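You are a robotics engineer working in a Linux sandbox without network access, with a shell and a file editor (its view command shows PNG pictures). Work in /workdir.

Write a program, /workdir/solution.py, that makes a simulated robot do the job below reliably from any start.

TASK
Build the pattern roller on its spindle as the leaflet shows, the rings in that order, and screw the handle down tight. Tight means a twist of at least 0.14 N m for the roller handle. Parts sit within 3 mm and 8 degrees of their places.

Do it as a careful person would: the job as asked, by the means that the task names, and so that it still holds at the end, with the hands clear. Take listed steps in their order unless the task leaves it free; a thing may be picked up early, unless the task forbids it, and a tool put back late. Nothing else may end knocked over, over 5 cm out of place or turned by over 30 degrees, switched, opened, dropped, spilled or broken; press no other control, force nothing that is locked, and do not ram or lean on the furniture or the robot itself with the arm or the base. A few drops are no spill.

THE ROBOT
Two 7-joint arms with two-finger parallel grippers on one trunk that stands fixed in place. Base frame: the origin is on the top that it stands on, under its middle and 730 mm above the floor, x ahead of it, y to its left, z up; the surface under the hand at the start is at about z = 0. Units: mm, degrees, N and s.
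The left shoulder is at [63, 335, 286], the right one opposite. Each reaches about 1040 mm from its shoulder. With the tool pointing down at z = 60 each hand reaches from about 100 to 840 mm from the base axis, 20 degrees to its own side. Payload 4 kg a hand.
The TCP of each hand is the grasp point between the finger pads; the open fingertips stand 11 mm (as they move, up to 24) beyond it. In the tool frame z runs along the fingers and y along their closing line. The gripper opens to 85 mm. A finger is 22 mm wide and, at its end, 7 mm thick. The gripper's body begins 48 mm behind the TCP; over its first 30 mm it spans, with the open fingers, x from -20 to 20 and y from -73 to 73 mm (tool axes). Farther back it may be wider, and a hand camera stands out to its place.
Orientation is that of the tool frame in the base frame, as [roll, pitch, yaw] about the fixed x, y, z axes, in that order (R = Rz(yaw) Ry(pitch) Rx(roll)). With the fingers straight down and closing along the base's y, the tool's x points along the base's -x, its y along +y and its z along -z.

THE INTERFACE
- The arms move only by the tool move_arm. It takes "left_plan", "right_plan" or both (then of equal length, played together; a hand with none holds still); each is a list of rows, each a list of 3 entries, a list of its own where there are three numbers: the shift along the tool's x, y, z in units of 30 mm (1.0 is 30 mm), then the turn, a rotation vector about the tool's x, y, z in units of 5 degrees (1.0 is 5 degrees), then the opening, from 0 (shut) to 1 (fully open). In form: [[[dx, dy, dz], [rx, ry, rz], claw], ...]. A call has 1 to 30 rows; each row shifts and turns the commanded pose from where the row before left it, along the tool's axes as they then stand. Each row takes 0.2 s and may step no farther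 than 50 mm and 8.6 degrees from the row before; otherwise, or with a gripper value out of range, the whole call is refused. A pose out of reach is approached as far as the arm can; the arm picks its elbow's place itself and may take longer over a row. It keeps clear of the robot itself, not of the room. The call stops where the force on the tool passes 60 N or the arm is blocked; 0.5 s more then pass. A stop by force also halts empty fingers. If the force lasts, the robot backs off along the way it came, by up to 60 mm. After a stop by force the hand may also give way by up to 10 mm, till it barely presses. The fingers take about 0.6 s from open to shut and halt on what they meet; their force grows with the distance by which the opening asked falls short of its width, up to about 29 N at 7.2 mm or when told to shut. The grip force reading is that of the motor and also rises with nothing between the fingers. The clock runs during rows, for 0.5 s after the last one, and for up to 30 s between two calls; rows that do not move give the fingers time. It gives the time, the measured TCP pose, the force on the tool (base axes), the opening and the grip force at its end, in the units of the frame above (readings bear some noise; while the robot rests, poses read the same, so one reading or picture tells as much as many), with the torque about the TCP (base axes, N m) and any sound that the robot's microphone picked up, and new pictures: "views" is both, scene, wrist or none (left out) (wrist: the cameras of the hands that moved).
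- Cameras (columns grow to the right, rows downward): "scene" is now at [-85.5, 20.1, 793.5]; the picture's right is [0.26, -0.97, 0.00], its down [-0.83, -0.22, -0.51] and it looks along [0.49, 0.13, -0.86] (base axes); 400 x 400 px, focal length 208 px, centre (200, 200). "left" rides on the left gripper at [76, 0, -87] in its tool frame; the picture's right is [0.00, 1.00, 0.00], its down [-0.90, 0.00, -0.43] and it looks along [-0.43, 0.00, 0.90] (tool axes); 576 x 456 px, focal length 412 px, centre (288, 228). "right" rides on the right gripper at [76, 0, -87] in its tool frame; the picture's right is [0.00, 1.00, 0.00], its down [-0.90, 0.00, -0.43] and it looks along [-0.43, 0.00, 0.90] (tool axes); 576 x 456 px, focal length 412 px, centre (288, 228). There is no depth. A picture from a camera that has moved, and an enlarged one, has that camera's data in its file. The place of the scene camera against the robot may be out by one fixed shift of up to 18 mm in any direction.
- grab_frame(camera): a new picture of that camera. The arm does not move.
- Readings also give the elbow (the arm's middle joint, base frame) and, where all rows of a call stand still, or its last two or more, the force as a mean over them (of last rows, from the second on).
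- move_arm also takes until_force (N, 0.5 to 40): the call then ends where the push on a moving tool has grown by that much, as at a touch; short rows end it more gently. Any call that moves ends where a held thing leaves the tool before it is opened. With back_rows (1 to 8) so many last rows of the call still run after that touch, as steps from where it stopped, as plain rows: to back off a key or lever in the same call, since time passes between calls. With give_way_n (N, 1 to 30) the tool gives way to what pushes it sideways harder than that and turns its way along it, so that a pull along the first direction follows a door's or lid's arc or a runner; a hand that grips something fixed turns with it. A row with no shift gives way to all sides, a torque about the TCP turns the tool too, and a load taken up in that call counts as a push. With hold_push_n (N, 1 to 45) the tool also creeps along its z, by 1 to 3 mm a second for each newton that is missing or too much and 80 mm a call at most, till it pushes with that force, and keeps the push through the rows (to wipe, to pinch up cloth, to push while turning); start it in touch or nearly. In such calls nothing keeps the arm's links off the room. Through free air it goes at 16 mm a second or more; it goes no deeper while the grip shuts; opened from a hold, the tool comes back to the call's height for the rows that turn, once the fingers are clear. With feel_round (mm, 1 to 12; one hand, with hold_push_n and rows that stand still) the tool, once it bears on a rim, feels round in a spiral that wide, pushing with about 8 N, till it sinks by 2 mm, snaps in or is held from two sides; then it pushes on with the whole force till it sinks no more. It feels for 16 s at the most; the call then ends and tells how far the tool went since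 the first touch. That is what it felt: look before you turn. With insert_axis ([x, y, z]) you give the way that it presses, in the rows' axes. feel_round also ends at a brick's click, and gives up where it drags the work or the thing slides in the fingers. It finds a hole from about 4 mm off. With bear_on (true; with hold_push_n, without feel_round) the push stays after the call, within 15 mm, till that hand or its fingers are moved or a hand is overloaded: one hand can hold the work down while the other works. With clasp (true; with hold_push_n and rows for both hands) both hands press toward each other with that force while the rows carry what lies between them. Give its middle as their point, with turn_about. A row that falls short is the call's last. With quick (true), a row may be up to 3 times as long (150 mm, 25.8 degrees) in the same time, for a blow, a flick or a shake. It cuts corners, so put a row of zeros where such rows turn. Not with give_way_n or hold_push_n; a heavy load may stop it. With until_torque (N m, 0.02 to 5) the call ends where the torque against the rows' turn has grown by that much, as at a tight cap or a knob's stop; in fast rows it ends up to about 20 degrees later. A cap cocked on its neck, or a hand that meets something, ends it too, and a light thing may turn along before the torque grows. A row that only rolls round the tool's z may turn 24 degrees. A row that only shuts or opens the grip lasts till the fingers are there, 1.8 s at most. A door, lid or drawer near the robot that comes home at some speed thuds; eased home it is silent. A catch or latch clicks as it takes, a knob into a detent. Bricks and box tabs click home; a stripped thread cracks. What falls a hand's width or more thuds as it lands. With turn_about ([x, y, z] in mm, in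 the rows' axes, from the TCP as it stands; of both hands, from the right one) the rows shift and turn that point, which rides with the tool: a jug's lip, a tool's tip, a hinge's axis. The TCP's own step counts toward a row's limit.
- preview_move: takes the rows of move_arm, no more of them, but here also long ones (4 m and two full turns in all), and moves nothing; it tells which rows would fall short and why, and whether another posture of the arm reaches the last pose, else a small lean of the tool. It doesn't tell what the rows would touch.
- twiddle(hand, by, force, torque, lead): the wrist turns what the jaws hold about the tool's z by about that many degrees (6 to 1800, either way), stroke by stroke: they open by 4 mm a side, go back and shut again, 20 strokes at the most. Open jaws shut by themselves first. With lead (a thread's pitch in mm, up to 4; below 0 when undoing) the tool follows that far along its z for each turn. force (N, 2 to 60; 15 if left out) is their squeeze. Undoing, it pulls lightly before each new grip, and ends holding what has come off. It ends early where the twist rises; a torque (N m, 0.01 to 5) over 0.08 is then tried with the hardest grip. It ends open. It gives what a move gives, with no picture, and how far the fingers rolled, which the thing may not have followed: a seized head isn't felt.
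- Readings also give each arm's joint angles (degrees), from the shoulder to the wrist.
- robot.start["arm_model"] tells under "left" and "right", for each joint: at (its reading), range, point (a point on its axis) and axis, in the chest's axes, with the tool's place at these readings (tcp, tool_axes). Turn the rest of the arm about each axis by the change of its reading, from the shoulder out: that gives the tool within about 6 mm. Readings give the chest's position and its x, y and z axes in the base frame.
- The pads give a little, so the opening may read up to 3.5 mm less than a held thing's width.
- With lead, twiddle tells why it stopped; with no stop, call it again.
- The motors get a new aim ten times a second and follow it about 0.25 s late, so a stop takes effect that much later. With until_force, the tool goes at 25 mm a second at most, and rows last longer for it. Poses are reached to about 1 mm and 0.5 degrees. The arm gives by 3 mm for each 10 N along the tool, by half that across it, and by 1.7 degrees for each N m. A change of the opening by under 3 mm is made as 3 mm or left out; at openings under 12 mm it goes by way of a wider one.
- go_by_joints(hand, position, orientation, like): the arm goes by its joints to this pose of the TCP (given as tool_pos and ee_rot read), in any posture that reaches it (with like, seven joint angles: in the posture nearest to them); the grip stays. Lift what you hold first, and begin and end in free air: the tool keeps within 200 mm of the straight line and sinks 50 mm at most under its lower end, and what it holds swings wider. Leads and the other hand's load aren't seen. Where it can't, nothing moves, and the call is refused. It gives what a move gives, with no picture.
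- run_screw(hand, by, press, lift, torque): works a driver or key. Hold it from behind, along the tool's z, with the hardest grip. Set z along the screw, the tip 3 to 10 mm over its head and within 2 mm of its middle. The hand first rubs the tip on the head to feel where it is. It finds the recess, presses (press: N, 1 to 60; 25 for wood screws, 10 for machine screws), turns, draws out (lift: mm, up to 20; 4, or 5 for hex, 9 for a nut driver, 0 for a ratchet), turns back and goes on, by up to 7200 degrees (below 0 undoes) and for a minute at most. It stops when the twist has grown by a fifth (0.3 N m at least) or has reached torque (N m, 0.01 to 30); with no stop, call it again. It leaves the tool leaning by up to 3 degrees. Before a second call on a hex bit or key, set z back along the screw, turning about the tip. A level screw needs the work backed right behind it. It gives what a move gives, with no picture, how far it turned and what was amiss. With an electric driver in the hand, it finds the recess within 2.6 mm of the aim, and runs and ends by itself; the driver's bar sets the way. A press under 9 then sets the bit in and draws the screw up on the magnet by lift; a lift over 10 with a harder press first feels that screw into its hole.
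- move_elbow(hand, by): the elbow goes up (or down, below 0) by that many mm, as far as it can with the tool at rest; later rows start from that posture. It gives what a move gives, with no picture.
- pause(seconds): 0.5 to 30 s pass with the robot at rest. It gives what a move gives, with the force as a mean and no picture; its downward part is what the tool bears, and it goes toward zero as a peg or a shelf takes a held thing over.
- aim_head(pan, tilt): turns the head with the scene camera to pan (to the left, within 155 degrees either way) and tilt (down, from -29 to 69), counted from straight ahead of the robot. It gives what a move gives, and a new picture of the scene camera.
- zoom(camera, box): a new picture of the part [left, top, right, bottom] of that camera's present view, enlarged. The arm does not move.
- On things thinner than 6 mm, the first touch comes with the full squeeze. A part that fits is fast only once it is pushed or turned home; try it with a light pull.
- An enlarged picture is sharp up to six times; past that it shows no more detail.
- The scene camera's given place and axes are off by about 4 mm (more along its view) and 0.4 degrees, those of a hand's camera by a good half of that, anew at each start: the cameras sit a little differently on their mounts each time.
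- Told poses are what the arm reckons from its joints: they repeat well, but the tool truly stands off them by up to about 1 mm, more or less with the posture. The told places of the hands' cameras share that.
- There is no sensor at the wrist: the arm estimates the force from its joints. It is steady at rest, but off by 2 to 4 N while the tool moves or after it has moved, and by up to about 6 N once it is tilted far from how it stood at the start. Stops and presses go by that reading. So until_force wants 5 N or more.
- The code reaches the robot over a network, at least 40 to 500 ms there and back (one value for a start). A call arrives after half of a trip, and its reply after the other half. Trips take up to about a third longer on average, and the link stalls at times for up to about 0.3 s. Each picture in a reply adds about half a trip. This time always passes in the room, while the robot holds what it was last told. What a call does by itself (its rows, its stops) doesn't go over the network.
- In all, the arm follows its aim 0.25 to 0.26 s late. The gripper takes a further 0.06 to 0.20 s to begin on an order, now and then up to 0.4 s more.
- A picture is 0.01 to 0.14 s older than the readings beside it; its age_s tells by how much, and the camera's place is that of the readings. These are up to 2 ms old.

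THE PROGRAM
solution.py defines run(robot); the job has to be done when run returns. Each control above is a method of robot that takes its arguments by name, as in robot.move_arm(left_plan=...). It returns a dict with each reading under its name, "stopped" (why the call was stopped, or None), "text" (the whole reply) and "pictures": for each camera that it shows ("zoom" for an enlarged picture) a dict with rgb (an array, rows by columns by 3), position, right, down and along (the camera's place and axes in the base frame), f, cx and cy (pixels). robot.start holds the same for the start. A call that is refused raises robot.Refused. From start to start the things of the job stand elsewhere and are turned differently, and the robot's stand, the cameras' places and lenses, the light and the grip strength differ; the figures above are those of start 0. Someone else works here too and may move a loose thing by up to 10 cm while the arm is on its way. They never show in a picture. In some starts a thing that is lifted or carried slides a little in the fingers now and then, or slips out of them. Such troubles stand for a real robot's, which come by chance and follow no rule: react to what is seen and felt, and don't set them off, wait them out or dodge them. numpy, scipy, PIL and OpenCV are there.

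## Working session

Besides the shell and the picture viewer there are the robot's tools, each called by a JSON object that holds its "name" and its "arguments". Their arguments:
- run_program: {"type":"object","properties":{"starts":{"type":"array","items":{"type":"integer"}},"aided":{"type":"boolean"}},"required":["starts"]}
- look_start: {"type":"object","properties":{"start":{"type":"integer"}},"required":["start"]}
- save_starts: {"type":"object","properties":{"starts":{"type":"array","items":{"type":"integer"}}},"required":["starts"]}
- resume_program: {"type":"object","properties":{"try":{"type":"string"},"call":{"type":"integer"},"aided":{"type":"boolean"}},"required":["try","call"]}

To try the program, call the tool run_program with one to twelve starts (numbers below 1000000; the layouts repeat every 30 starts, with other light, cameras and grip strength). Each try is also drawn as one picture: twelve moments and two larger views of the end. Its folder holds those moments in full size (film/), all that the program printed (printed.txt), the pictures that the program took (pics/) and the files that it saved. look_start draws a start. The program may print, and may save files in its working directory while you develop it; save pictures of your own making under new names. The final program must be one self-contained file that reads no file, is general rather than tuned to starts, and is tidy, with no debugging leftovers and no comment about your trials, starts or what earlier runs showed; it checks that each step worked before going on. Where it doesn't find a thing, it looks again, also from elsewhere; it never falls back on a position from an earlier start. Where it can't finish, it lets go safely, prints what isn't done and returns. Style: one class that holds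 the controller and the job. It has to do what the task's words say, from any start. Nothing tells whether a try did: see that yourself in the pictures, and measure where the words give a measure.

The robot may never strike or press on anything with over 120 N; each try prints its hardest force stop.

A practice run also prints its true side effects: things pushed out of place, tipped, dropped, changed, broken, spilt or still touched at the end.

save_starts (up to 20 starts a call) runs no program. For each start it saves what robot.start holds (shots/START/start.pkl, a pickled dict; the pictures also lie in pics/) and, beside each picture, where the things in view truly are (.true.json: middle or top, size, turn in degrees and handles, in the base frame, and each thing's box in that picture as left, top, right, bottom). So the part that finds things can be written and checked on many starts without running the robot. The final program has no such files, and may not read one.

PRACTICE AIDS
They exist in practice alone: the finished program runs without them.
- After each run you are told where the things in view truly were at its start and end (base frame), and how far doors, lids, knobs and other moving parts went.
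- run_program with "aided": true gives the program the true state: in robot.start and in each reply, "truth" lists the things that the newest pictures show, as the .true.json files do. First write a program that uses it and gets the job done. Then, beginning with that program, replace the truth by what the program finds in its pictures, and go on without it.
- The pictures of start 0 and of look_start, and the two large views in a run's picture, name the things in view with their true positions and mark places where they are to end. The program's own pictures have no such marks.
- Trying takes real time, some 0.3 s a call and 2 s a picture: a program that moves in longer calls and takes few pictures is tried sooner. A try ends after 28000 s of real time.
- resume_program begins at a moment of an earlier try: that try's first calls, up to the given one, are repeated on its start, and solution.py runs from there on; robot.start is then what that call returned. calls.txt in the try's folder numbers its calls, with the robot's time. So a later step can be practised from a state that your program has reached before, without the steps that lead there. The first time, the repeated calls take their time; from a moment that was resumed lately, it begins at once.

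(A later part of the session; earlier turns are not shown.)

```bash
    edges = [circle(3.04, TIP, 24), keep(chamfer, chamfer[0] @ front < 0)]
    edges += [line(side * flank + max(level, BAR_TOP) * Z, side * flank + (TIP - 1) * Z, 8) for side in (-1, 1)]
    if level < BAR_TOP:
        edges.append(unhidden(rectangle(13.6, 13.6, BAR_TOP + 0.3, 8), eye, 4.5, TIP))
        edges += [line((x, y, level), (x, y, BAR_TOP), 1 + (BAR_TOP - level) // 14)
                  for x, y in product((-6.8, 6.8), repeat=2) if max(eye[0] * x, eye[1] * y) > 49]
    if level == FLANGE_TOP:
        edges.append(unhidden(circle(16.9, FLANGE_TOP - 1, 48), eye, 9.5, BAR_TOP))
        edges.append(unhidden(rectangle(79.6, 79.6, BLOCK[2], 10), eye, 14, TIP))
    return join(*edges)


def edge_profiles(view, T, edges, reach):
    """Colour contrast across a model's edges, up to `reach` mm to either side of them."""
    eye = carry(np.linalg.inv(T), view.cam[:3, 3])
    points, along = edges(eye)
    normals = unit(np.cross(along, points - eye))
    at = project(view, carry(T, points))
    tangent = unit(project(view, carry(T, points + along)) - at + 1e-9)
    across = project(view, carry(T, points + normals)) - at
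    across -= tangent * np.sum(across * tangent, axis=1, keepdims=True)
    scale = np.clip(np.median(np.linalg.norm(across, axis=1)), 0.3, 30)
    steps = np.arange(-int(reach * scale) - 3, int(reach * scale) + 4) / scale
    pixels = at[:, None] + steps[:, None] * across[:, None]
    tones = sum(sample(view.tone, pixels + shift * tangent[:, None]) for shift in (-2, 0, 2)) / 3
    contrast = np.linalg.norm((tones[:, 2:] - tones[:, :-2]) * (2, 1.5, 1), axis=2)
    seen = np.all((at > 2) & (at < view.size - 3), axis=1)
    return points, normals, steps[1:-1], contrast * seen[:, None]


def find_edges(view, T, edges, reach):
    """For each point of a model: how far off along its normal the picture's edge is, and how clear."""
    points, normals, steps, contrast = edge_profiles(view, T, edges, reach)
    inner = contrast[:, 1:-1]
    clear = inner / (inner + 0.12) * ((inner >= contrast[:, :-2]) & (inner > contrast[:, 2:]))
    best = np.argmax(clear * np.exp(-0.5 * (steps[1:-1] / (0.7 * reach)) ** 2), axis=1)
    rows = np.arange(len(best))
    a, b, c = (contrast[rows, best + i] for i in range(3))
    shift = np.clip((a - c) / np.minimum(2 * (a - 2 * b + c), -1e-6), -0.5, 0.5)
    return points, normals, steps[best + 1] + shift * (steps[1] - steps[0]), clear[rows, best]


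def fit(views, edges, guess, spread, axes=np.eye(3), reach=4.0, finest=0.6, mount=None):
    """Fit a model to pictures; gives its pose, a score from 0 to 1 and the camera's mount.

    `spread` says how unsure the guess is along and about `axes`. If `mount`, the camera's offset from
    its told place, is given, that is refined as well.
    """
    T, into = guess, np.kron(np.eye(2), axes.T @ guess[:3, :3])
    units = np.repeat((1, np.pi / 180), 3)
    trust = np.zeros((12, 12))
    trust[:6, :6] = into.T @ np.diag((units * spread) ** -2.0) @ into
    trust[6:, 6:] = np.diag((units * (2, 2, 3, 0.2, 0.2, 0.2)) ** -2.0)
    for width in (*np.geomspace(reach, finest, 9), finest, finest):
        info, marks = trust.copy(), []
        pull = -trust @ np.r_[offset(guess, T), np.zeros(6) if mount is None else mount]
        for view in views:
            if mount is not None:
                view.cam = nudge(view.told, mount)
            points, normals, miss, clear = find_edges(view, T, edges, width)
            J = np.hstack([normals, np.cross(points, normals), np.zeros((len(points), 6))])
            if mount is not None:
                seen = np.linalg.inv(view.cam) @ T
                towards = normals @ seen[:3, :3].T
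                J[:, 6:] = -np.hstack([towards, np.cross(carry(seen, points), towards)])
            weight = (2 * clear / width) ** 2 / (1 + (miss / (0.4 * width)) ** 2)
            info, pull = info + J.T @ (J * weight[:, None]), pull + J.T @ (miss * weight)
            marks.append(np.mean(clear * np.exp(-0.5 * (miss / (0.6 * finest)) ** 2)))
        step = np.linalg.solve(info, pull)
        T, mount = nudge(T, step[:6]), None if mount is None else mount + step[6:]
    return T, np.mean(marks), mount


def best_fit(views, edges, guesses, spread, **options):
    return max((fit(views, edges, guess, spread, **options)[:2] for guess in guesses), key=lambda found: found[1])


def colour_match(view, kind, T):
    """How well the kind's colour fills the part's outline and ends there, from -1 to 1."""
    hull, mask = part_hull(kind), coloured(view, kind)
    inside = outline(view, carry(T, hull))
    around = outline(view, carry(T, hull + 4 * unit(hull))) & ~inside
    return mask[inside].mean() - mask[around].mean() if inside.any() and around.any() else 0.0


def square_up(view, kind, T):
    """T turned about the ring's axis so that its x and y run along the sides of the square hole."""
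    face = np.copysign(kind.height / 2 - 0.5, carry(np.linalg.inv(T), view.cam[:3, 3])[2])
    angles, marks = np.arange(-45, 45, 0.5), []
    for angle in angles:
        contrast = edge_profiles(view, T @ pose(R=turn(Z, angle)), lambda eye: rectangle(16, 16, face, 14), 1.2)[3]
        marks.append((contrast / (contrast + 0.2)).reshape(4, 14, -1).mean(axis=1).max(axis=1).mean())
    return T @ pose(R=turn(Z, angles[ndimage.gaussian_filter1d(marks, 3, mode="wrap").argmax()]))


def locate(views, kind, spot, heading):
    """Pose of a loose part that the first view shows at this spot of the floor plan, or None."""
    if kind is HANDLE:
        turns = [turn(Z, heading + swing) @ turn(Y, 90 + dip) @ turn(Z, roll)
                 for swing in (-8, 0, 8) for dip, roll in ((0, 0), (18, 0), (-18, 0), (0, 25), (0, -25))]
        turns += [turn(Z, swing) for swing in range(0, 90, 15)]
    else:
        turns = [np.eye(3)] + [turn(Z, swing) @ turn(Y, dip) for dip in (25, 55, 90) for swing in range(0, 360, 45)]
    for floors in ((0, BOARD[2]), (30, BLOCK[2])):
        guesses = [pose(along_sight(views[0], np.r_[spot, PLAN_HEIGHT], floor - (part_hull(kind) @ R[2]).min()), R)
                   for R in turns for floor in floors]
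        T, score = best_fit(views, part_edges(kind), guesses, (8, 8, 8, 10, 10, 10), reach=5)
        if score > 0.45 and colour_match(views[0], kind, T) > 0.25:
            return T
    return None


def settle(view, kind, T, board):
    """The pose made level if it nearly is, and put at rest on what is nearly under it."""
    up = T[:3, np.argmax(abs(T[2, :3]))]
    if lean(up) < 4:
        T = pose(T[:3, 3], Rotation.align_vectors([Z], [up * np.sign(up[2])])[0].as_matrix() @ T[:3, :3])
    rim = carry(np.linalg.inv(board) @ T, part_hull(kind))
    floor = np.max([np.all(abs(rim[:, :2]) < np.divide(size[:2], 2) - 3, axis=1) * size[2] for size in (BOARD, BLOCK)], axis=0)
    gap = (rim[:, 2] - floor).min()
    return pose(along_sight(view, T[:3, 3], T[2, 3] - gap), T[:3, :3]) if abs(gap) < 4 else T


def shows_hole(view, T):
    """Whether the end of the handle that faces the camera has the dark threaded hole."""
    face = np.copysign(HANDLE.height / 2, carry(np.linalg.inv(T), view.cam[:3, 3])[2])
    middle, rim = (np.median(sample(view.tone[..., 2], project(view, carry(T, circle(radius, face, 32)[0]))[None]))
                   for radius in (2.5, 8.5))
    return middle < rim - 0.25


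# ---------------------------------------------------------------- the floor plan

def from_above(view, image, z, unseen=0):
    """An image that is aligned with the view, laid out on the floor plan at height z."""
    return sample(image, project(view, np.insert(GRID, 2, z, axis=2)), unseen)


def disc(radius):
    return cv2.getStructuringElement(cv2.MORPH_ELLIPSE, (2 * int(radius / CELL) + 1,) * 2)


def best_match(plan, template, headings):
    """Score and pose of the place and heading at which a template suits a floor plan best."""
    size, shape = int(np.hypot(*template.shape)) // 2 * 2 + 1, np.array(template.shape[::-1])
    found = []
    for heading in headings:
        M = cv2.getRotationMatrix2D((shape - 1) / 2, heading, 1)
        M[:, 2] += (size - shape) / 2
        match = cv2.filter2D(plan, -1, cv2.warpAffine(template, M, (size, size)), borderType=cv2.BORDER_CONSTANT)
        peak = np.unravel_index(match.argmax(), match.shape)
        found.append((match[peak], pose((*GRID[peak], 0), turn(Z, heading))))
    return max(found, key=lambda entry: entry[0])


def find_board(views):
    """Pose of the board, a rectangle that is yellower than the table, or None."""
    wood = np.zeros(GRID.shape[:2], np.float32)
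    for view in views:
        blue = from_above(view, view.tone[..., 1], BOARD[2], np.nan)
        seen = np.isfinite(blue) & (GRID[..., 0] < 560) & (abs(GRID[..., 1]) < 480)
        wood[seen] += np.clip((np.percentile(blue[seen], 80) - 0.17 - blue[seen]) / 0.08, -1, 1)
    inside = np.ones((int(BOARD[0] / CELL), int(BOARD[1] / CELL)), np.float32)
    score, board = best_match(np.clip(wood, -1, 1), np.pad(inside, 8, constant_values=-1) / inside.size, range(-88, 91, 4))
    if score < 0.5:
        return None
    return fit(views, lambda eye: rectangle(*BOARD, 30), board, (10, 10, 0.01, 0.01, 0.01, 5), reach=12, finest=3)[0]


def find_leaflet(views, board):
    """Pose of the leaflet's foot, a long bright edge behind the board, or None."""
    rise = np.zeros(GRID.shape[:2], np.float32)
    for view in views:
        light = from_above(view, view.tone[..., 2], 0, np.nan)
        rise[3:-3] = np.fmax(rise[3:-3], np.minimum(light[6:] - light[:-6], 0.4))
    behind = GRID[..., 0] - board[0, 3] - BOARD[0] / 2
    foot = np.ones((5, int(LEAFLET[1] / CELL)), np.float32)
    score, leaflet = best_match(rise * ((behind > 8) & (behind < 160)), foot / foot.size, range(-15, 16))
    return leaflet if score > 0.15 else None


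def part_plan(view, kind):
    """Floor plan of where the view shows the kind's colour."""
    mask = coloured(view, kind)
    if kind is DAISY:
        light = np.uint8(np.clip(view.tone[..., 2] * 40, 0, 255))
        mask &= light > cv2.resize(cv2.medianBlur(light[::4, ::4], 41), tuple(view.size)) + 5.0
    return from_above(view, mask, PLAN_HEIGHT) > 0.5


def find_blobs(plan, kind):
    """The patches in a floor plan that may be parts of this kind: fill, spot and heading of each."""
    mask = cv2.morphologyEx(np.uint8(plan), cv2.MORPH_OPEN, disc(3)).astype(np.float32)
    radius = 30 if kind is HANDLE else kind.width / 2
    area = kind.width * kind.height if kind is HANDLE else 0.87 * np.pi * radius ** 2
    found = []
    for _ in range(6):
        fill = cv2.filter2D(mask, -1, disc(radius).astype(np.float32)) * CELL ** 2 / area
        peak = np.unravel_index(fill.argmax(), fill.shape)
        if fill[peak] < 0.25:
            break
        patch = (np.linalg.norm(GRID - GRID[peak], axis=2) < 1.5 * radius) & (mask > 0)
        long = np.linalg.eigh(np.cov(GRID[patch].T))[1][:, 1]
        found.append(SimpleNamespace(fill=fill[peak], spot=GRID[patch].mean(axis=0),
                                     heading=np.degrees(np.arctan2(long[1], long[0]))))
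        mask[patch] = 0
    return found


def grasp_options(kind, T):
    """Ways to grip a part, the plainest first: cost, tool pose, the part's width there and the opening."""
    if kind is HANDLE:
        turns = [R for R in Rotation.create_group("O").as_matrix().round()]
        shifts = (0, 8, -8, 16, -16, 24, -24)
    else:
        turns = [turn(Z, swing) @ turn(X, flip) for swing in range(0, 360, 10) for flip in (0, 180)]
        shifts = (0, 5, -5)
    options = []
    for R, tilt in product(turns, range(-60, 61, 10)):
        tool = T @ pose(R=R @ turn(Y, tilt))
        if tool[2, 2] > -0.75:
            continue
        length, width, depth = np.ptp(part_hull(kind) @ R, axis=0).round()
        full = min(depth, 24)
        for shift, held, room in product(shifts, (full + 2, full - 1.5, full - 3, full - 4.5, full / 2), (14, 8)):
            if abs(shift) < length / 2 - 6:
                cost = (0.12 * abs(tilt) + 0.03 * lean(tool[:3, 2]) + 8 * abs(full - 1.5 - held) / full
                        + 0.15 * abs(shift) + 0.2 * (14 - room) + 8 * (abs(tilt) > 35) + 6 * (width > 60))
                reach = (held - depth / 2) * np.cos(np.radians(tilt)) - fingertip(width)
                options.append((cost, tool @ pose((shift, 0, reach)), width, width + room))
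    return sorted(options, key=lambda option: option[0])


E
cat > b_job.py <<'E'
class RollerJob:
    """Moves the arms, keeps track of the scene and does the job step by step."""

    def __init__(self, robot):
        self.robot = robot
        self.readings = dict(robot.start)
        self.aim = {hand: self.tool(hand) for hand in SIDE}
        self.opening = {hand: 1.0 for hand in SIDE}
        self.lens = {hand: make_view(robot.start["pictures"][hand]) for hand in SIDE}
        for hand, lens in self.lens.items():
            lens.told = np.linalg.inv(self.tool(hand)) @ lens.told
        self.mount = {hand: np.zeros(6) for hand in SIDE}
        self.out = set(SIDE)        # the hands that are not parked
        self.held = {}              # by hand: kind, width and pose in the tool of what it holds
        self.wood, self.spindle = {}, {}
        self.board = self.leaflet = None
        self.plans = {kind: np.zeros(GRID.shape[:2], bool) for kind in KINDS}
        self.stack = []
        self.begun = False          # whether the part in turn has been in a hand

    # ------------------------------------------------------------ the job

    def build(self):
        steps = [("finding the spindle", self.prepare)]
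        steps += [(kind.name, partial(self.add_ring, kind)) for kind in LEAFLET_ORDER]
        steps += [("setting the handle on", self.add_handle), ("tightening the handle", self.tighten)]
        for index, (name, step) in enumerate(steps):
            if not self.attempt(name, step):
                print("Not done:", ", ".join(name for name, _ in steps[index:]))
                break
        else:
            print("The roller is built and its handle is tight.")
        for hand in list(self.out):
            self.attempt("clearing the hands", partial(self.park, hand))

    def attempt(self, name, step, tries=7):
        """Run a step; when it fails, free the hands and run it again."""
        for _ in range(tries):
            try:
                step()
                return True
            except (RuntimeError, self.robot.Refused) as trouble:
                print(f"{name}: {trouble}")
            for hand in list(self.out):
                try:
                    self.free(hand)
                except (RuntimeError, self.robot.Refused) as trouble:
                    print(f"freeing the {hand} hand: {trouble}")
        return False

    def prepare(self):
        self.survey()
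        for hand in SIDE:
            self.calibrate(hand)

    def add_ring(self, kind):
        """Thread a ring or the collar onto the spindle and see it seated."""
        caught = self.on_spindle(self.active, kind) if self.begun else None
        if not self.seated(kind, caught):
            hand = self.pick(kind) if caught is None else self.grasp(kind, caught)
            if self.held[hand].tilt > 35:
                self.set_down(hand)
                hand = self.pick(kind)
            self.thread(hand)
            if not self.seated(kind, self.on_spindle(hand, kind)):
                raise RuntimeError("it is not seated on the stack")
        self.stack.append(kind)
        self.begun = False

    def add_handle(self):
        """Set the handle on the stud, hole downward, and start it on the thread."""
        for _ in range(3):
            giver = self.pick(HANDLE)
            part = self.held[giver].pose
            if abs(part[0, 2]) > np.cos(np.radians(12)) and abs(part[0, 3]) < 7:
                break
            self.set_down(giver)
        else:
            raise RuntimeError("it cannot be gripped by its middle")
        hand = self.hand_over(giver)
        self.thread(hand)
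        self.twist(hand, 120, hold_push_n=5)
        self.release(hand, 46)

    def tighten(self):
        """Run the handle down stroke by stroke, turn it tight and see that it sits on the collar."""
        hand = self.active
        stands = self.on_spindle(hand, HANDLE)
        if stands is None:
            self.add_handle()
            raise RuntimeError("it had come off the stud")
        z = stands[2, 3] + 28
        faces = with_wrist(hand, at_height(self.spindle[hand] @ pose(R=DOWN), z), 0)
        faces = faces @ pose(R=turn(Z, np.degrees(np.arctan2(*(faces[:3, :2].T @ stands[:3, 0])[::-1])) % 90))
        self.opening[hand] = 46 / 85
        self.travel(hand, at_height(self.wound_back(hand, faces), z + 70))
        self.guarded(hand, self.wound_back(hand, faces))
        for _ in range(12):
            self.align(hand, self.wound_back(hand, faces))
            self.grip(hand, 0)
            if abs(self.readings[hand + "_finger_gap"] - HANDLE.width) > 5:
                raise RuntimeError("the jaws did not close on the handle")
            rest = self.torque(hand)
            self.twist(hand, 120, until_torque=0.25)
            while (0.12 < self.torque(hand) - rest < TIGHT and SIDE[hand] * self.wrist(hand) < 165):
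                self.roll(hand, 3, hold=2)
            twist, faces = self.torque(hand) - rest, self.tool(hand)
            faces = pose(carry(self.spindle[hand], (0, 0, faces[2, 3])), faces[:3, :3])
            self.grip(hand, 46)
            if twist >= TIGHT:
                break
        else:
            raise RuntimeError("it turns without getting tight")
        if not self.seated(HANDLE, self.on_spindle(hand, HANDLE)):
            raise RuntimeError("it is tight but does not sit on the collar")

    # ------------------------------------------------------------ seeing

    @property
    def level(self):
        return FLANGE_TOP + sum(kind.height for kind in self.stack)

    @property
    def active(self):
        return min(self.out or SIDE)

    def look(self, hand, at=None):
        """A picture from the hand's camera, enlarged on the given points if there are any."""
        lens = self.lens[hand]
        if at is None:
            picture = self.note(self.robot.grab_frame(camera=hand))["pictures"][hand]
        else:
            lens.cam = nudge(self.tool(hand) @ lens.told, self.mount[hand])
            pixels = project(lens, at)
            half = lens.size / 2 * np.clip(np.max(np.ptp(pixels, axis=0) / lens.size), 1 / 5, 1)
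            middle = np.clip((pixels.min(axis=0) + pixels.max(axis=0)) / 2, half, lens.size - half)
            box = np.r_[middle - half, middle + half].tolist()
            picture = self.note(self.robot.zoom(camera=hand, box=box))["pictures"]["zoom"]
        view = make_view(picture)
        view.cam, view.wood = nudge(view.told, self.mount[hand]), self.wood.get(hand)
        return view

    def look_at(self, hand, kind, T, margin):
        hull = part_hull(kind)
        return self.look(hand, carry(T, hull + margin * unit(hull)))

    def overview(self, lookout):
        """A picture from each hand at this lookout."""
        x, y, z, yaw = lookout
        for hand in sorted(SIDE, key=lambda hand: -SIDE[hand] * self.tool(hand)[1, 3]):
            self.opening[hand] = 1.0
            self.travel(hand, upright(hand, (x, SIDE[hand] * y, z), SIDE[hand] * yaw), alone=False)
        return {hand: self.look(hand) for hand in SIDE}

    def survey(self):
        """Find the board and the leaflet, and draw the parts into the floor plans."""
        views = []
        for lookout in LOOKOUTS:
            views += self.overview(lookout).items()
            board = find_board([view for _, view in views])
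            if board is not None:
                break
        else:
            raise RuntimeError("the board is not in sight")
        if self.spindle and np.linalg.norm(board[:3, 3] - self.board[:3, 3]) > 4:
            self.spindle = {hand: board.copy() for hand in SIDE}
        self.board, self.leaflet = board, find_leaflet([view for _, view in views], board)
        for hand in SIDE:
            tones = [view.tone[outline(view, carry(board, 0.95 * corners(BOARD))) & (view.tone[..., 2] > 3.8)]
                     for owner, view in views if owner == hand]
            if not sum(map(len, tones)):
                raise RuntimeError(f"the {hand} camera does not show the board")
            self.wood[hand] = np.median(np.vstack(tones), axis=0)
        for hand, view in views:
            view.wood = self.wood[hand]
            self.draw(view)

    def draw(self, view):
        """Bring the floor plans up to date with what a whole picture shows."""
        fixed = [corners((88, 88, BLOCK[2] + 2)), corners((26, 26, TIP + 3)),
                 np.vstack([circle(33 if self.stack else 21, z, 16)[0] for z in (BLOCK[2], self.level + 2)])]
        hidden = np.any([outline(view, carry(self.board, points)) for points in fixed], axis=0)
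        if self.leaflet is not None:
            stand = [(x, y, z) for x, z in ((-3, 0), (140, 270), (200, 0)) for y in (-222, 222)]
            hidden |= outline(view, carry(self.leaflet, stand))
        hidden[int(0.62 * view.size[1]):] = True    # the fingers
        seen = (from_above(view, ~hidden, PLAN_HEIGHT) > 0.99) & (GRID[..., 0] < self.board[0, 3] + 340)
        for kind in KINDS:
            self.plans[kind][seen] = part_plan(view, kind)[seen]

    def forget(self, kind, spot):
        self.plans[kind][np.linalg.norm(GRID - spot, axis=2) < max(kind.width, kind.height) / 2 + 8] = False

    def calibrate(self, hand):
        """Measure the spindle and the camera's offset on the hand, from several sides."""
        def picture(p, yaw, back):
            self.travel(hand, upright(hand, p, yaw) @ pose((-back, 0, 0)))
            return self.look(hand, carry(self.board, np.vstack([corners((90, 90, 0)) + BLOCK[2] * Z,
                                                                corners((30, 30, 0)) + TIP * Z])))

        edges, spread = partial(spindle_edges, FLANGE_TOP), (3, 3, 0.05, 0.5, 0.5, 3)
        views = [picture(carry(self.board, CRUISE * Z), 180, 55)]
        guesses = [self.board @ pose((x, y, 0)) for x, y in product((-8, -4, 0, 4, 8), repeat=2)]
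        rough, score = best_fit(views, edges, guesses, (3, 3, 3, 0.5, 0.5, 3))
        if score < 0.35:
            raise RuntimeError("the spindle is not on its block")
        views += [picture(along_sight(views[0], carry(rough, TIP * Z), TIP) + 25 * Z, yaw, 0) for yaw in (90, 180, 270)]
        spindle, score, mount = fit(views, edges, at_height(rough, 0), spread, reach=6, mount=np.zeros(6))
        if score < 0.45:
            raise RuntimeError("the pictures of the spindle do not agree")
        self.spindle[hand], self.mount[hand] = spindle, mount

    def track_spindle(self, hand):
        """Measure the top of the spindle anew."""
        spindle = self.spindle[hand]
        view = self.look(hand, carry(spindle, corners((36, 36, 40)) + (TIP - 38) * Z))
        for span in ((0,), (-8, -4, 0, 4, 8)):
            guesses = [spindle @ pose((x, y, 0)) for x, y in product(span, repeat=2)]
            found, score = best_fit([view], partial(spindle_edges, self.level), guesses,
                                    (1.5, 1.5, 0.02, 0.02, 0.02, 1.5), reach=2.5)
            if score > 0.4:
                self.spindle[hand] = found
                return
        raise RuntimeError("the spindle is not where it was")

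    def inspect(self, hand, kind, spot):
        """Look at a loose part from two sides; gives its pose, or None if it is not there."""
        inward = self.board[:2, 3] - spot
        middle = upright(hand, (*spot, CRUISE), np.degrees(np.arctan2(inward[1], inward[0])), limit=120)
        swing = 40 * SIDE[hand] * np.copysign(1, posture(hand, middle)[6] - self.wrist(hand))
        self.travel(hand, middle @ pose(R=turn(Z, -swing)))
        self.draw(self.look(hand))
        blob = min(find_blobs(self.plans[kind], kind), key=lambda blob: np.linalg.norm(blob.spot - spot), default=None)
        if blob is None or np.linalg.norm(blob.spot - spot) > 40:
            return None
        region = np.vstack([circle(max(kind.width, kind.height) / 2 + 18, z, 8)[0] for z in (0, 45)]) + (*blob.spot, 0)
        views = [self.look(hand, region)]
        self.roll(hand, 2 * swing, hold=1)
        views.append(self.look(hand, region))
        T = locate(views, kind, blob.spot, blob.heading)
        if T is None:
            self.forget(kind, blob.spot)
            return None
        return settle(views[0], kind, T, self.board)

    def in_hand(self, hand):
        """Measure how the part sits between the fingers, and keep that."""
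        held = self.holding(hand)
        view = self.look_at(hand, held.kind, self.tool(hand) @ held.pose, 9)
        tool = self.tool(hand)
        for slides, tilts in (((-3, 0, 3), (-6, 0, 6)), ((-12, -6, 0, 6, 12), (-30, -15, 0, 15, 30))):
            guesses = [tool @ pose(held.pose[:3, 3] + (x, 0, z), turn(Y, tilt) @ held.pose[:3, :3])
                       for x, z, tilt in product(slides, slides, tilts)]
            T, score = best_fit([view], part_edges(held.kind), guesses, (5, 1, 5, 0.5, 10, 0.5), axes=tool[:3, :3])
            if score > 0.48:
                if held.kind not in (HANDLE, COLLAR):
                    T = square_up(view, held.kind, T)
                held.pose = np.linalg.inv(tool) @ T
                return held.pose
        raise RuntimeError("it cannot be made out between the fingers")

    def on_spindle(self, hand, kind):
        """Pose of the part in turn if it is on the spindle, else None."""
        spindle = self.spindle[hand]
        above = upright(hand, carry(spindle, (CRUISE + 40 * (kind is HANDLE)) * Z), 0)
        self.travel(hand, with_wrist(hand, above, np.clip(self.wrist(hand), -150, 150)) @ pose((70, 0, 0)))
        heights = np.arange(self.level, TIP, 6) + kind.height / 2
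        view = self.look(hand, np.vstack([carry(spindle, 1.25 * part_hull(kind) + z * Z) for z in heights[[0, -1]]]))
        turns = [turn(Z, swing) for swing in range(0, 90, 10)] if kind is HANDLE else [np.eye(3)]
        guesses = [spindle @ pose(z * Z, R) for z in heights for R in turns]
        T, score = best_fit([view], part_edges(kind), guesses, (0.3, 0.3, 3, 3, 3, 6))
        return T if score > 0.45 and colour_match(view, kind, T) > 0.25 else None

    def seated(self, kind, T):
        return T is not None and abs(T[2, 3] - kind.height / 2 - self.level) < 2.5 and lean(T[:3, 2]) < 6

    # ------------------------------------------------------------ room for the hand

    def clutter(self):
        """The loose parts of the floor plans as upright cylinders."""
        posts = []
        for kind in KINDS:
            for blob in find_blobs(self.plans[kind], kind):
                along = turn(Z, blob.heading)[:2, 0]
                posts += ([(*(blob.spot + reach * along), 15, 38) for reach in (-22, 0, 22)] if kind is HANDLE
                          else [(*blob.spot, kind.width / 2 + 1, 32)])
        return posts

    def room(self, hand, T, gap, clutter=()):
        """How far the hand at T is from the surface under it, and from everything else."""
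        points = carry(T, hand_surface(gap))
        local = carry(np.linalg.inv(self.board), points)
        x, y = carry(self.spindle[hand], TIP * Z)[:2]
        tops = FLANGE_TOP + np.cumsum([kind.height for kind in self.stack])
        posts = [(x, y, 4, TIP), (x, y, 10, BAR_TOP), (x, y, 17, FLANGE_TOP), (0, 0, 50, 900),
                 (60, 330, 62, 350), (60, -330, 62, 350), *clutter]
        distances = [box_distance(local, BLOCK), post_distance(points, posts)]
        for kind, top in zip(self.stack, tops):
            aside = np.hypot(points[:, 0] - x, points[:, 1] - y) - kind.width / 2
            distances.append(np.maximum(aside, abs(points[:, 2] - top + kind.height / 2) - kind.height / 2))
        if self.leaflet is not None:
            sheet = self.leaflet @ pose(R=turn(Y, np.degrees(np.arctan2(LEAFLET[0], LEAFLET[2])))) @ pose(100 * X)
            distances.append(box_distance(carry(np.linalg.inv(sheet), points), (204, LEAFLET[1] + 20, 300)))
        return min(points[:, 2].min(), box_distance(local, BOARD).min()), np.min(distances)

    def plan_grasp(self, kind, T):
        """The hand, tool pose, part width and opening of the best grip that has room."""
        clutter, best = self.clutter(), (np.inf, None)
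        for cost, goal, width, gap in grasp_options(kind, T):
            if cost >= best[0]:
                break
            floor, room = self.room(self.active, goal, width, clutter)
            if floor < 1.2 or room < 1:
                continue
            way = [goal, goal @ pose(-35 * Z), goal @ pose(-70 * Z)]
            way += [pose(rise * Z) @ way[-1] for rise in (60, 120, CRUISE - way[-1][2, 3])]
            hands = [hand for hand in SIDE if all(reachable(hand, way[i]) for i in (0, 2, -1))]
            room = min(self.room(self.active, step, gap, clutter)[1] for step in way) if hands else 0
            for hand in hands if room > 1.5 else ():
                total = (cost + max(0, 7 - room) ** 2 / 4 + 2 * (hand not in self.out)
                         + abs(posture(hand, goal)[6] - self.wrist(hand)) / 300)
                best = min(best, (total, (hand, goal, width, gap)), key=lambda entry: entry[0])
        if best[1] is None:
            raise RuntimeError("there is no room to grip it")
        return best[1]

    def plan_threading(self, hand):
        """The tool pose that holds the part on the spindle's axis, as low as the hand can take it."""
        held = self.held[hand]
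        kind, back = held.kind, np.linalg.inv(held.pose)
        part = self.spindle[hand] @ pose(R=DOWN if held.pose[2, 2] > 0 else np.eye(3))
        seat = THREAD_START - 3 if kind is HANDLE else self.level + 0.5
        options = []
        for swing in range(0, 360, 90 if kind not in (HANDLE, COLLAR) else 10):
            def tool(foot):
                return pose((foot + kind.height / 2) * Z) @ part @ pose(R=turn(Z, swing)) @ back

            wrist = posture(hand, tool(seat))[6]
            if all(reachable(hand, tool(foot)) for foot in (max(seat, 160), TIP + 60)):
                turning = abs(wrist + 150 * SIDE[hand]) if kind is HANDLE else abs(wrist - self.wrist(hand)) + abs(wrist)
                options.append((turning, tool(0)))
        if not options:
            raise RuntimeError("the arm cannot hold it over the spindle")
        goal, foot = min(options, key=lambda option: option[0])[1], TIP
        while foot > seat and self.room(hand, pose((foot - 1) * Z) @ goal, held.width)[1] > (1 if foot < seat + 9 else 3):
            foot = max(foot - 1, seat)
        if foot > max(seat + 8, BAR_TOP - 8):
            raise RuntimeError("the hand has no room at the spindle")
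        return goal, foot

    # ------------------------------------------------------------ handling

    def pick(self, kind):
        """Find a loose part of this kind and take it; gives the hand that holds it."""
        for lookout in (None, *LOOKOUTS):
            for view in self.overview(lookout).values() if lookout else ():
                self.draw(view)
            for _ in range(4):
                blobs = find_blobs(self.plans[kind], kind)
                if not blobs:
                    break
                spot = min(blobs, key=lambda blob: (blob.fill < 0.6, np.linalg.norm(blob.spot - self.board[:2, 3]))).spot
                hand = min(SIDE, key=lambda hand: abs(np.linalg.norm(spot - (60, 330 * SIDE[hand])) - 400)
                           - 100 * (hand in self.out) + 500 * (np.linalg.norm(spot - (60, 330 * SIDE[hand])) < 200))
                T = self.inspect(hand, kind, spot)
                if T is not None:
                    return self.grasp(kind, T)
        raise RuntimeError("it is nowhere in sight")

    def grasp(self, kind, T):
        """Grip the part at T and lift it; gives the hand that holds it."""
        self.forget(kind, T[:2, 3])
        hand, goal, width, gap = self.plan_grasp(kind, T)
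        ready = goal @ pose(-70 * Z)
        self.opening[hand] = gap / 85
        self.travel(hand, at_height(ready, max(CRUISE, ready[2, 3])))
        self.move(hand, ready, hold=1)
        view = self.look_at(hand, kind, T, 10)
        found, score, _ = fit([view], part_edges(kind), T, (3, 3, 0.3, 1, 1, 1), axes=np.eye(3))
        if score < 0.4 or np.linalg.norm(found[:3, 3] - T[:3, 3]) > 4:
            self.rise(hand)
            self.draw(self.look(hand))
            raise RuntimeError("it has been moved")
        goal = pose(found[:3, 3] - T[:3, 3]) @ goal
        self.move(hand, goal @ pose(-32 * Z))
        self.guarded(hand, goal)
        self.grip(hand, 0)
        self.begun = True
        self.take(hand, kind, width, found)
        self.move(hand, ready if np.linalg.norm(T[:2, 3] - self.board[:2, 3]) > 15 else pose(40 * Z) @ goal)
        self.rise(hand)
        self.holding(hand)
        return hand

    def take(self, hand, kind, width, T):
        """Note that the hand has closed on the part at T."""
        part = np.linalg.inv(self.tool(hand)) @ T
        part[1, 3] = 0
        tilt = np.degrees(np.arccos(min(1, abs(part[2, 2]) if kind is not HANDLE else abs(part[2, :2]).max())))
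        self.held[hand] = SimpleNamespace(kind=kind, width=width, pose=part, tilt=tilt)
        self.holding(hand)

    def holding(self, hand):
        """What the hand holds; it is trouble if the jaws say otherwise."""
        held, gap = self.held[hand], self.readings[hand + "_finger_gap"]
        if gap < 5:
            del self.held[hand]
            raise RuntimeError("it is not in the fingers")
        if not -4.5 < gap - held.width < 2:
            raise RuntimeError("it sits askew in the fingers")
        return held

    def release(self, hand, gap):
        self.grip(hand, min(gap, 85))
        self.held.pop(hand, None)

    def set_down(self, hand):
        """Lay the held part flat on a free spot of the board."""
        held = self.held[hand]
        spots = carry(self.board, list(product(range(-100, 101, 10), range(-180, 181, 10), [BOARD[2]])))
        room = np.minimum(post_distance(spots, [(*self.board[:2, 3], 70, 99), *(post[:3] + (99,) for post in self.clutter())]), 70)
        part = held.pose[:3, :3]
        flat = part[:, 2] if held.kind is not HANDLE else part[:, np.argmax(abs(part[2, :2]))]
        tilt = np.clip(np.degrees(np.arctan2(flat[0] * np.sign(flat[2]), abs(flat[2]))), -35, 35)
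        clutter = self.clutter()
        for spot, yaw in product(spots[np.argsort(-room)[:150]], range(0, 360, 45)):
            goal = pose(spot, turn(Z, yaw) @ DOWN @ turn(Y, -tilt))
            low = np.vstack([carry(goal @ held.pose, part_hull(held.kind)), carry(goal, hand_surface(held.width))])
            goal = pose((BOARD[2] + 0.5 - low[:, 2].min()) * Z) @ goal
            if (reachable(hand, goal) and reachable(hand, at_height(goal, CRUISE))
                    and self.room(hand, goal, min(held.width + 14, 85), clutter)[1] > 12):
                break
        else:
            raise RuntimeError("there is no free spot to lay it on")
        self.travel(hand, at_height(goal, CRUISE + 20))
        self.move(hand, pose(25 * Z) @ goal)
        self.move(hand, goal, step=5, until_force=7)
        self.release(hand, held.width + 14)
        self.rise(hand)
        self.draw(self.look(hand))

    def free(self, hand):
        """Get a hand empty and up after a failed step."""
        if hand in self.held and self.readings[hand + "_finger_gap"] > 5:
            self.rise(hand)
            self.set_down(hand)
        else:
            self.release(hand, self.readings[hand + "_finger_gap"] + 12)
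            self.rise(hand)

    def thread(self, hand):
        """Bring the held part over the spindle and down onto it. Rings are let go; the handle is kept."""
        held = self.held[hand]
        shoulder = TIP if held.kind in (HANDLE, COLLAR) else BAR_TOP
        for attempt in range(4):
            goal, _ = self.plan_threading(hand)
            beyond = carry(held.pose, part_hull(held.kind))[:, 2].max()
            self.travel(hand, pose(carry(self.spindle[hand], TIP * Z), goal[:3, :3]) @ pose((-34, 0, -beyond - 55)))
            self.in_hand(hand)
            self.track_spindle(hand)
            goal, foot = self.plan_threading(hand)
            self.travel(hand, pose((TIP + 30) * Z) @ goal)
            self.holding(hand)
            self.align(hand, pose((TIP + 4) * Z) @ goal)
            if shoulder == BAR_TOP and not self.lower(hand, TIP - BAR_TOP + 1):
                self.align(hand, pose((BAR_TOP + 3) * Z) @ goal)
            self.lower(hand, self.tool(hand)[2, 3] - goal[2, 3] - foot)
            if attempt >= 2 and self.tool(hand)[2, 3] - goal[2, 3] > shoulder - 3:
                self.follow(hand, [self.aim[hand]] * 3, hold_push_n=6, feel_round=4,
                            insert_axis=(-self.aim[hand][2, :3]).tolist())
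            self.holding(hand)
            if self.tool(hand)[2, 3] - goal[2, 3] < shoulder - 5:
                if held.kind is not HANDLE:
                    self.release(hand, held.width + 10)
                return
            self.move(hand, pose((TIP + 35) * Z) @ goal)
        raise RuntimeError("it does not go onto the spindle")

    def hand_over(self, giver):
        """Pass the handle to the other hand, which takes it lengthwise by its blind end."""
        taker = OTHER[giver]
        grip = pose(HANDOVER, turn(X, -45 * SIDE[taker]) @ turn(Z, -90 * SIDE[taker]) @ DOWN)
        for flip in (0, 180):
            part = self.held[giver].pose
            shown = pose(HANDOVER, turn(X, -45 * SIDE[giver]) @ turn(Z, 90 * SIDE[giver]) @ DOWN
                         @ turn(Z, flip) @ part[:3, :3].round())
            self.travel(giver, shown @ np.linalg.inv(part), alone=False)
            self.opening[taker] = 45 / 85
            self.travel(taker, grip @ pose(-140 * Z), alone=False)
            T = self.in_hand(giver)
            T = self.tool(giver) @ T
            if not shows_hole(self.look_at(taker, HANDLE, T, 6), T):
                break
        else:
            raise RuntimeError("its blind end cannot be told from the other")
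        along = T[:3, 2] * np.sign(T[:3, 2] @ grip[:3, 2])
        across = unit(np.cross(along, grip[:3, 0]))
        grip = pose(T[:3, 3], np.column_stack([np.cross(across, along), across, along]))
        jaws = (self.tool(giver)[:3, 3] - T[:3, 3]) @ along
        goal = grip @ pose((jaws - 14 - fingertip(HANDLE.width)) * Z)
        self.move(taker, goal @ pose(-30 * Z))
        self.guarded(taker, goal)
        self.grip(taker, 0)
        self.take(taker, HANDLE, HANDLE.width, T)
        self.release(giver, 50)
        self.move(giver, self.aim[giver] @ pose(-90 * Z))
        self.park(giver)
        return taker

    def wound_back(self, hand, T):
        """T rolled back by as many quarter turns as the wrist allows."""
        return T @ pose(R=turn(Z, -90 * ((SIDE[hand] * posture(hand, T)[6] + 162) // 90)))

    def twist(self, hand, end, **options):
        """Turn clockwise about the spindle, following the thread, till the wrist stands at `end`."""
        angle = end - SIDE[hand] * self.wrist(hand)
        axis = pose(carry(self.spindle[hand], TIP * Z), self.spindle[hand][:3, :3])
        start = np.linalg.inv(axis) @ self.aim[hand]
        path = [axis @ pose(-PITCH * a / 360 * Z, turn(Z, -a)) @ start for a in np.linspace(0, angle, int(angle / 8.4) + 2)[1:]]
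        self.follow(hand, path, **options)

    def torque(self, hand):
        return self.readings[hand + "_wrist_torque"][2]

    # ------------------------------------------------------------ moving

    def note(self, reply):
        self.readings.update(reply)
        return reply

    def tool(self, hand):
        turned = Rotation.from_euler("xyz", self.readings[hand + "_ee_rot"], degrees=True)
        return pose(self.readings[hand + "_tool_pos"], turned.as_matrix())

    def wrist(self, hand):
        return self.readings[hand + "_joint angles"][6]

    def follow(self, hand, path, **options):
        """Lead the tool through these poses, one a row; gives the reason if it stopped short."""
        steps = [offset(a, b) for a, b in zip([self.aim[hand], *path], path)]
        rows = [[(step[:3] / 30).round(6).tolist(), (np.degrees(step[3:]) / 5).round(6).tolist(), self.opening[hand]]
                for step in steps]
        for first in range(0, len(rows), 30):
            reply = self.note(self.robot.move_arm(**{hand + "_plan": rows[first:first + 30]}, **options))
            stopped = reply["stopped"] or ("out of reach" in reply["text"] and "out of reach")
            self.aim[hand] = self.tool(hand) if stopped or "hold_push_n" in options else path[first:first + 30][-1]
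            if stopped:
                return stopped
        return None

    def move(self, hand, goal, step=40, hold=0, **options):
        """Move in a straight line. Only a guarded move may stop short without trouble."""
        start = self.aim[hand]
        change = offset(start, goal)
        count = int(max(np.linalg.norm(change[:3]) / step, np.degrees(np.linalg.norm(change[3:])) / 8)) + 1
        stopped = self.follow(hand, [nudge(start, change * i / count) for i in range(1, count + 1)] + [goal] * hold, **options)
        if stopped and not options:
            raise RuntimeError(f"the {hand} arm stopped: {stopped}")
        return stopped

    def guarded(self, hand, goal):
        """Move slowly to a pose at which the hand should touch nothing."""
        if self.move(hand, goal, step=5, until_force=9) and np.linalg.norm(offset(self.tool(hand), goal)[:3]) > 3:
            raise RuntimeError("the fingers met something on the way")

    def lower(self, hand, by):
        return self.move(hand, pose(-by * Z) @ self.aim[hand], step=4, until_force=7)

    def align(self, hand, goal):
        """Move to a pose nearby, and trim till the arm's own reading agrees with it."""
        roll = np.degrees(offset(self.aim[hand], goal)[5])
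        if abs(roll) > 10 or abs(posture(hand, goal)[6] - self.wrist(hand)) > 10:
            self.roll(hand, SIDE[hand] * (posture(hand, goal)[6] - self.wrist(hand)))
        self.move(hand, pose(goal[:3, 3] - self.tool(hand)[:3, 3]) @ pose(self.aim[hand][:3, 3], goal[:3, :3]), hold=1)
        for _ in range(4):
            miss = goal[:3, 3] - self.tool(hand)[:3, 3]
            if np.linalg.norm(miss[:2]) < 0.3:
                break
            self.move(hand, pose(0.8 * miss) @ self.aim[hand], hold=1)

    def roll(self, hand, degrees, hold=0):
        path = [self.aim[hand] @ pose(R=turn(Z, a)) for a in np.linspace(0, degrees, int(abs(degrees) / 23) + 2)[1:]]
        self.follow(hand, path + path[-1:] * hold)

    def grip(self, hand, gap):
        self.opening[hand] = gap / 85
        self.follow(hand, [self.aim[hand]] * 2)

    def rise(self, hand):
        """Go straight up till the hand and what it holds are clear of everything."""
        self.aim[hand] = self.aim[hand]
        if self.aim[hand][2, 3] < CRUISE - 1:
            self.move(hand, at_height(self.aim[hand], CRUISE))

    def travel(self, hand, goal, alone=True):
        """Go through free air to a pose, elbow up; as a rule the other hand makes way first."""
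        if alone and OTHER[hand] in self.out:
            self.park(OTHER[hand])
        self.out.add(hand)
        if np.linalg.norm(goal[:2, 3] - self.aim[hand][:2, 3]) > 75:
            self.rise(hand)
        joints = posture(hand, goal)
        roll = np.clip(joints[6], -165, 165) - self.wrist(hand)
        if abs(roll) > 20 or abs(self.readings[hand + "_finger_gap"] - 85 * self.opening[hand]) > 4 and hand not in self.held:
            self.roll(hand, SIDE[hand] * roll)
        angles = Rotation.from_matrix(goal[:3, :3]).as_euler("xyz", degrees=True)
        self.note(self.robot.go_by_joints(hand=hand, position=goal[:3, 3].tolist(), orientation=angles.tolist(),
                                          like=joints.tolist()))
        self.aim[hand] = goal

    def park(self, hand):
        aside = upright(hand, (240, 470 * SIDE[hand], 420), 0)
        self.travel(hand, with_wrist(hand, aside, np.clip(self.wrist(hand), -150, 150)), alone=False)
        self.out.discard(hand)


def run(robot):
    RollerJob(robot).build()
E
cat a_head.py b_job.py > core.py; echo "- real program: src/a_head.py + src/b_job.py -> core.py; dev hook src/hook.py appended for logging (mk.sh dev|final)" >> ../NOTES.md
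cat > hook.py <<'E'


# ---- dev hook
import pickle as _pk, time as _tm
np.set_printoptions(precision=2, suppress=True, linewidth=220)
_log = open('log.txt', 'w'); _J = [None]; _N = [0]
def L(*a): print('%6.1f' % _J[0].readings['time_s'], *a, file=_log, flush=True)
def D(T): return None if T is None else np.r_[T[:3, 3], Rotation.from_matrix(T[:3, :3]).as_euler('xyz', degrees=True)].round(2)
_mv = make_view
def make_view(p):
    v = _mv(p); _N[0] += 1; v.n = _N[0]; v.pic = p; return v
def _dump(tag, views, edges, T, **kw):
    for v in views:
        img = v.pic['rgb'][:, :, ::-1].copy()
        for u in project(v, carry(T, edges(carry(np.linalg.inv(T), v.cam[:3, 3]))[0])):
            cv2.circle(img, tuple(np.round(np.clip(u, -999, 999) * 16).astype(int)), 18, (255, 0, 255), -1, cv2.LINE_AA, 4)
        cv2.putText(img, '%d %s' % (v.n, tag), (5, 22), 0, .7, (0, 255, 255), 2)
        cv2.imwrite('v%03d.jpg' % v.n, img)
        _pk.dump(dict(pic={k: (cv2.imencode('.png', x)[1] if k == 'rgb' else x) for k, x in v.pic.items()}, cam=v.cam, wood=getattr(v, 'wood', None), T=T, tag=tag,
                      tool={h: _J[0].tool(h) for h in SIDE}, truth=_J[0].readings.get('truth'), **kw), open('v%03d.pkl' % v.n, 'wb'))
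import sys as _sys
_bf, _fit = best_fit, fit
def _tru(T):
    tr = _J[0].readings.get('truth') or []
    if not tr: return ''
    t = min(tr, key=lambda t: np.linalg.norm(T[:3, 3] - t['centre']))
    return 'truth %s d=%s tilt %s yaw %s' % (t['name'][:6], T[:3, 3] - t['centre'], t['tilt'], t['yaw']) if np.linalg.norm(T[:3, 3] - t['centre']) < 20 else ''
def best_fit(views, edges, guesses, spread, **o):
    T, s = _bf(views, edges, guesses, spread, **o); tag = _sys._getframe(1).f_code.co_name
    L('  fit', tag, [v.n for v in views], '%.2f' % s, D(T)[:3], 'lean %.1f' % lean(T[:3, 2]), _tru(T)); _dump(tag + ' %.2f' % s, views, edges, T); return T, s
def fit(views, edges, guess, spread, **o):
    r = _fit(views, edges, guess, spread, **o); tag = _sys._getframe(1).f_code.co_name
    if tag != '<genexpr>':
        L('  fit', tag, [v.n for v in views], '%.2f' % r[1], D(r[0]), 'shift', r[0][:3, 3] - guess[:3, 3], '' if r[2] is None else np.r_[r[2][:3], np.degrees(r[2][3:])]); _dump(tag + ' %.2f' % r[1], views, edges, r[0])
    return r
_cm = colour_match
def colour_match(v, k, T):
    r = _cm(v, k, T); L('  colour %.2f' % r); return r
def _wrap(name, show):
    f = getattr(RollerJob, name)
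    def g(self, *a, **k):
        _J[0] = self
        try: r = f(self, *a, **k)
        except Exception as e:
            if not hasattr(e, 'logged'): e.logged = 1; L('!!', name, repr(e))
            raise
        s = show(self, r, *a, **k)
        if s: L(name, *s)
        return r
    setattr(RollerJob, name, g)
def _st(s, h): return ['err', (s.tool(h)[:3, 3] - s.aim[h][:3, 3]), 'z %.1f' % s.tool(h)[2, 3], 'F', s.readings[h + '_force'], 'gap', s.readings[h + '_finger_gap']]
_wrap('build', lambda s, r: ['end'])
_wrap('survey', lambda s, r: [D(s.board), D(s.leaflet)])
_wrap('add_ring', lambda s, r, k: ['==== done', k.name])
_wrap('plan_grasp', lambda s, r, k, T: [k.name, r[0], D(r[1]), r[2], r[3], 'part in tool', D(np.linalg.inv(r[1]) @ T), 'room', np.array(s.room(r[0], r[1], r[3], s.clutter()))])
_wrap('in_hand', lambda s, r, h: [D(r)])
_wrap('plan_threading', lambda s, r, h: [D(r[0]), r[1]] if _sys._getframe(2).f_locals.get('beyond') else None)
_wrap('align', lambda s, r, h, g: ['miss', s.tool(h)[:3, 3] - g[:3, 3], np.degrees(offset(g, s.tool(h))[3:]), s.readings[h + '_force']])
_wrap('lower', lambda s, r, h, by: ['%.1f' % by, bool(r), D(s.tool(h))[:3], *_st(s, h)])
_wrap('guarded', lambda s, r, h, g: _st(s, h))
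_wrap('twist', lambda s, r, h, e, **k: [s.wrist(h), 'tq', s.torque(h), s.readings['stopped'], *_st(s, h)])
_wrap('grip', lambda s, r, h, g: [g, 'tq', s.torque(h), *_st(s, h)])
_wrap('roll', lambda s, r, h, d, hold=0: ['tq', s.torque(h)] if hold == 2 else None)
_wrap('set_down', lambda s, r, h: [D(s.tool(h))])
_wrap('travel', lambda s, r, h, g, **k: ['OFF', h, D(g), D(s.tool(h)), s.readings['stopped']] if np.linalg.norm(offset(g, s.tool(h)) * (1, 1, 1, 100, 100, 100)) > 3 else None)
_wrap('note', lambda s, r, rep: [{k: v for k, v in rep.items() if k in ('heard', 'stopped') and v}] if rep.get('heard') or rep.get('stopped') else None)
_wrap('free', lambda s, r, h: [h])
for _n in ('move', 'thread', 'grasp', 'pick', 'holding', 'tighten', 'hand_over', 'calibrate'): _wrap(_n, lambda *a, **k: None)
E
cat > mk.sh <<'E'
#!/bin/bash
cd /workdir/src; cat a_head.py b_job.py > core.py
if [ "$1" = final ]; then cp core.py ../solution.py; else cat core.py hook.py $2 > ../solution.py; fi
python3 -m py_compile ../solution.py
E
chmod +x mk.sh; ./mk.sh dev
cat > ../dev/t8.py <<'E'
import sys,json,time; sys.path.insert(0,'/workdir/src')
from core import *
np.set_printoptions(precision=0,suppress=True,linewidth=200)
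def layout(s):
    T={}
    for c in ('scene','left','right'):
        for t in json.load(open(f'/workdir/shots/{s}/pics/000_{c}.true.json'))['things']: T[(t['name'],tuple(t['centre']))]=t
    return list(T.values())
def ppose(t,b):
    c=np.array(t['centre']); d=c[:2]-b[:2]; e=np.maximum(abs(d)-(140,220)+3,0)*np.sign(d)
    if not e.any(): e=(abs(d)-(140,220)==(abs(d)-(140,220)).max())*np.sign(d)
    ax=np.cross(Z,unit(np.r_[e,0.]))
    if t['name']=='roller handle':
        u=t['box']; tilt=abs(t['tilt']-90)
        return [pose(c,turn(ax,tilt)@turn(Z,t['yaw']+a)@turn(Y,90)) for a in (0,90)]
    return [pose(c,turn(ax,t['tilt']))]
for s in map(int,sys.argv[1:]) if sys.argv[1:] else range(30):
    th=layout(s); g=[t for t in th if 'spindle' in t['name'] or 'board' in t['name']]
    if not g: print(s,'?'); continue
    b=np.array(g[0]['centre'])*[1,1,0]
    J=RollerJob.__new__(RollerJob); J.board=pose(b); J.spindle={h:pose(b) for h in SIDE}; J.out=set(SIDE); J.stack=[]; J.held={}
    J.readings={h+'_joint angles':[0]*7 for h in SIDE}
    lf=[t for t in th if 'leaflet' in t['name']]
    J.leaflet=pose((lf[0]['centre'][0]-94,lf[0]['centre'][1],0),turn(Z,lf[0]['yaw']+90)) if lf else pose(b+(176,240,0))
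    loose=[t for t in th if t['name'] in [k.name for k in KINDS]]
    out=[]; t0=time.time()
    for kind in LEAFLET_ORDER+(HANDLE,):
        c=[t for t in loose if t['name']==kind.name]
        if not c: out.append('-'); J.stack.append(kind); continue
        t=min(c,key=lambda t:np.linalg.norm(t['centre']-b)); loose.remove(t)
        J.clutter=lambda:[(*q['centre'][:2],(q['size'][0]/2+1 if 'handle' not in q['name'] else 20),32) for q in loose]
        for T in ppose(t,b):
          try:
            h,G,w,gap=J.plan_grasp(kind,T); P=np.linalg.inv(G)@T; rm=J.room(h,G,gap,J.clutter())[1]
            beta=np.degrees(np.arctan(P[0,2]/P[2,2])) if kind is not HANDLE else np.degrees(np.arcsin(P[2,2]))
            if abs(beta)>1 or rm<5 or (kind is HANDLE and abs(P[0,3])>1) or w>60:
                ex=''
                if kind is not HANDLE:
                    J.held={h:SimpleNamespace(kind=kind,width=w,pose=P)}
                    try: ex='foot %.0f/%d'%(J.plan_threading(h)[1],J.level)
                    except RuntimeError as e: ex=str(e)
                out.append(f"[{kind.name[:5]} {t['centre'][:2]} t{t['tilt']} {h[0]} b{beta:.0f} w{w:.0f}+{gap-w:.0f} dx{P[0,3]:.0f} tip{fingertip(w)-P[2,3]:.0f} r{rm:.0f} {ex}]")
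          except RuntimeError as e: out.append(f"[FAIL {kind.name[:5]} {t['centre']} t{t['tilt']}]")
        if kind is not HANDLE: J.stack.append(kind)
    print(s,'%.0fs'%(time.time()-t0),*out,flush=True)
E
cd ../dev && timeout 550 python3 t8.py
```

```text
0 5s [leaf  [196.0, 258.0] t26 r b20 w46+14 dx-0 tip6 r26 foot 152/146]
1 4s [daisy [341.0, 39.0] t0 r b10 w46+14 dx0 tip4 r12 foot 156/116] [wave  [487.0, -131.0] t32 r b-10 w46+14 dx0 tip6 r6 foot 157/131] [leaf  [194.0, -42.0] t24 r b-10 w46+14 dx0 tip6 r25 foot 157/146]
2 5s [brass [402.0, 162.0] t0 l b10 w34+14 dx5 tip2 r6 foot 202/201] [rolle [452.0, 8.0] t90 l b0 w24+14 dx8 tip10 r7 ]
3 6s [wave  [199.0, 37.0] t31 l b-20 w46+14 dx0 tip6 r33 foot 176/176] [blue  [296.0, -288.0] t0 r b10 w58+14 dx5 tip2 r39 foot 192/191] [rolle [371.0, -259.0] t90 r b0 w24+14 dx16 tip11 r7 ]
4 4s
5 4s [rolle [437.0, -13.0] t90 l b0 w24+14 dx-8 tip10 r9 ]Traceback (most recent call last):
  File "/workdir/dev/t8.py", line 32, in <module>
    for T in ppose(t,b):
             ~~~~~^^^^^
  File "/workdir/dev/t8.py", line 14, in ppose
    u=t['box']; tilt=abs(t['tilt']-90)
      ~^^^^^^^
KeyError: 'box'
```

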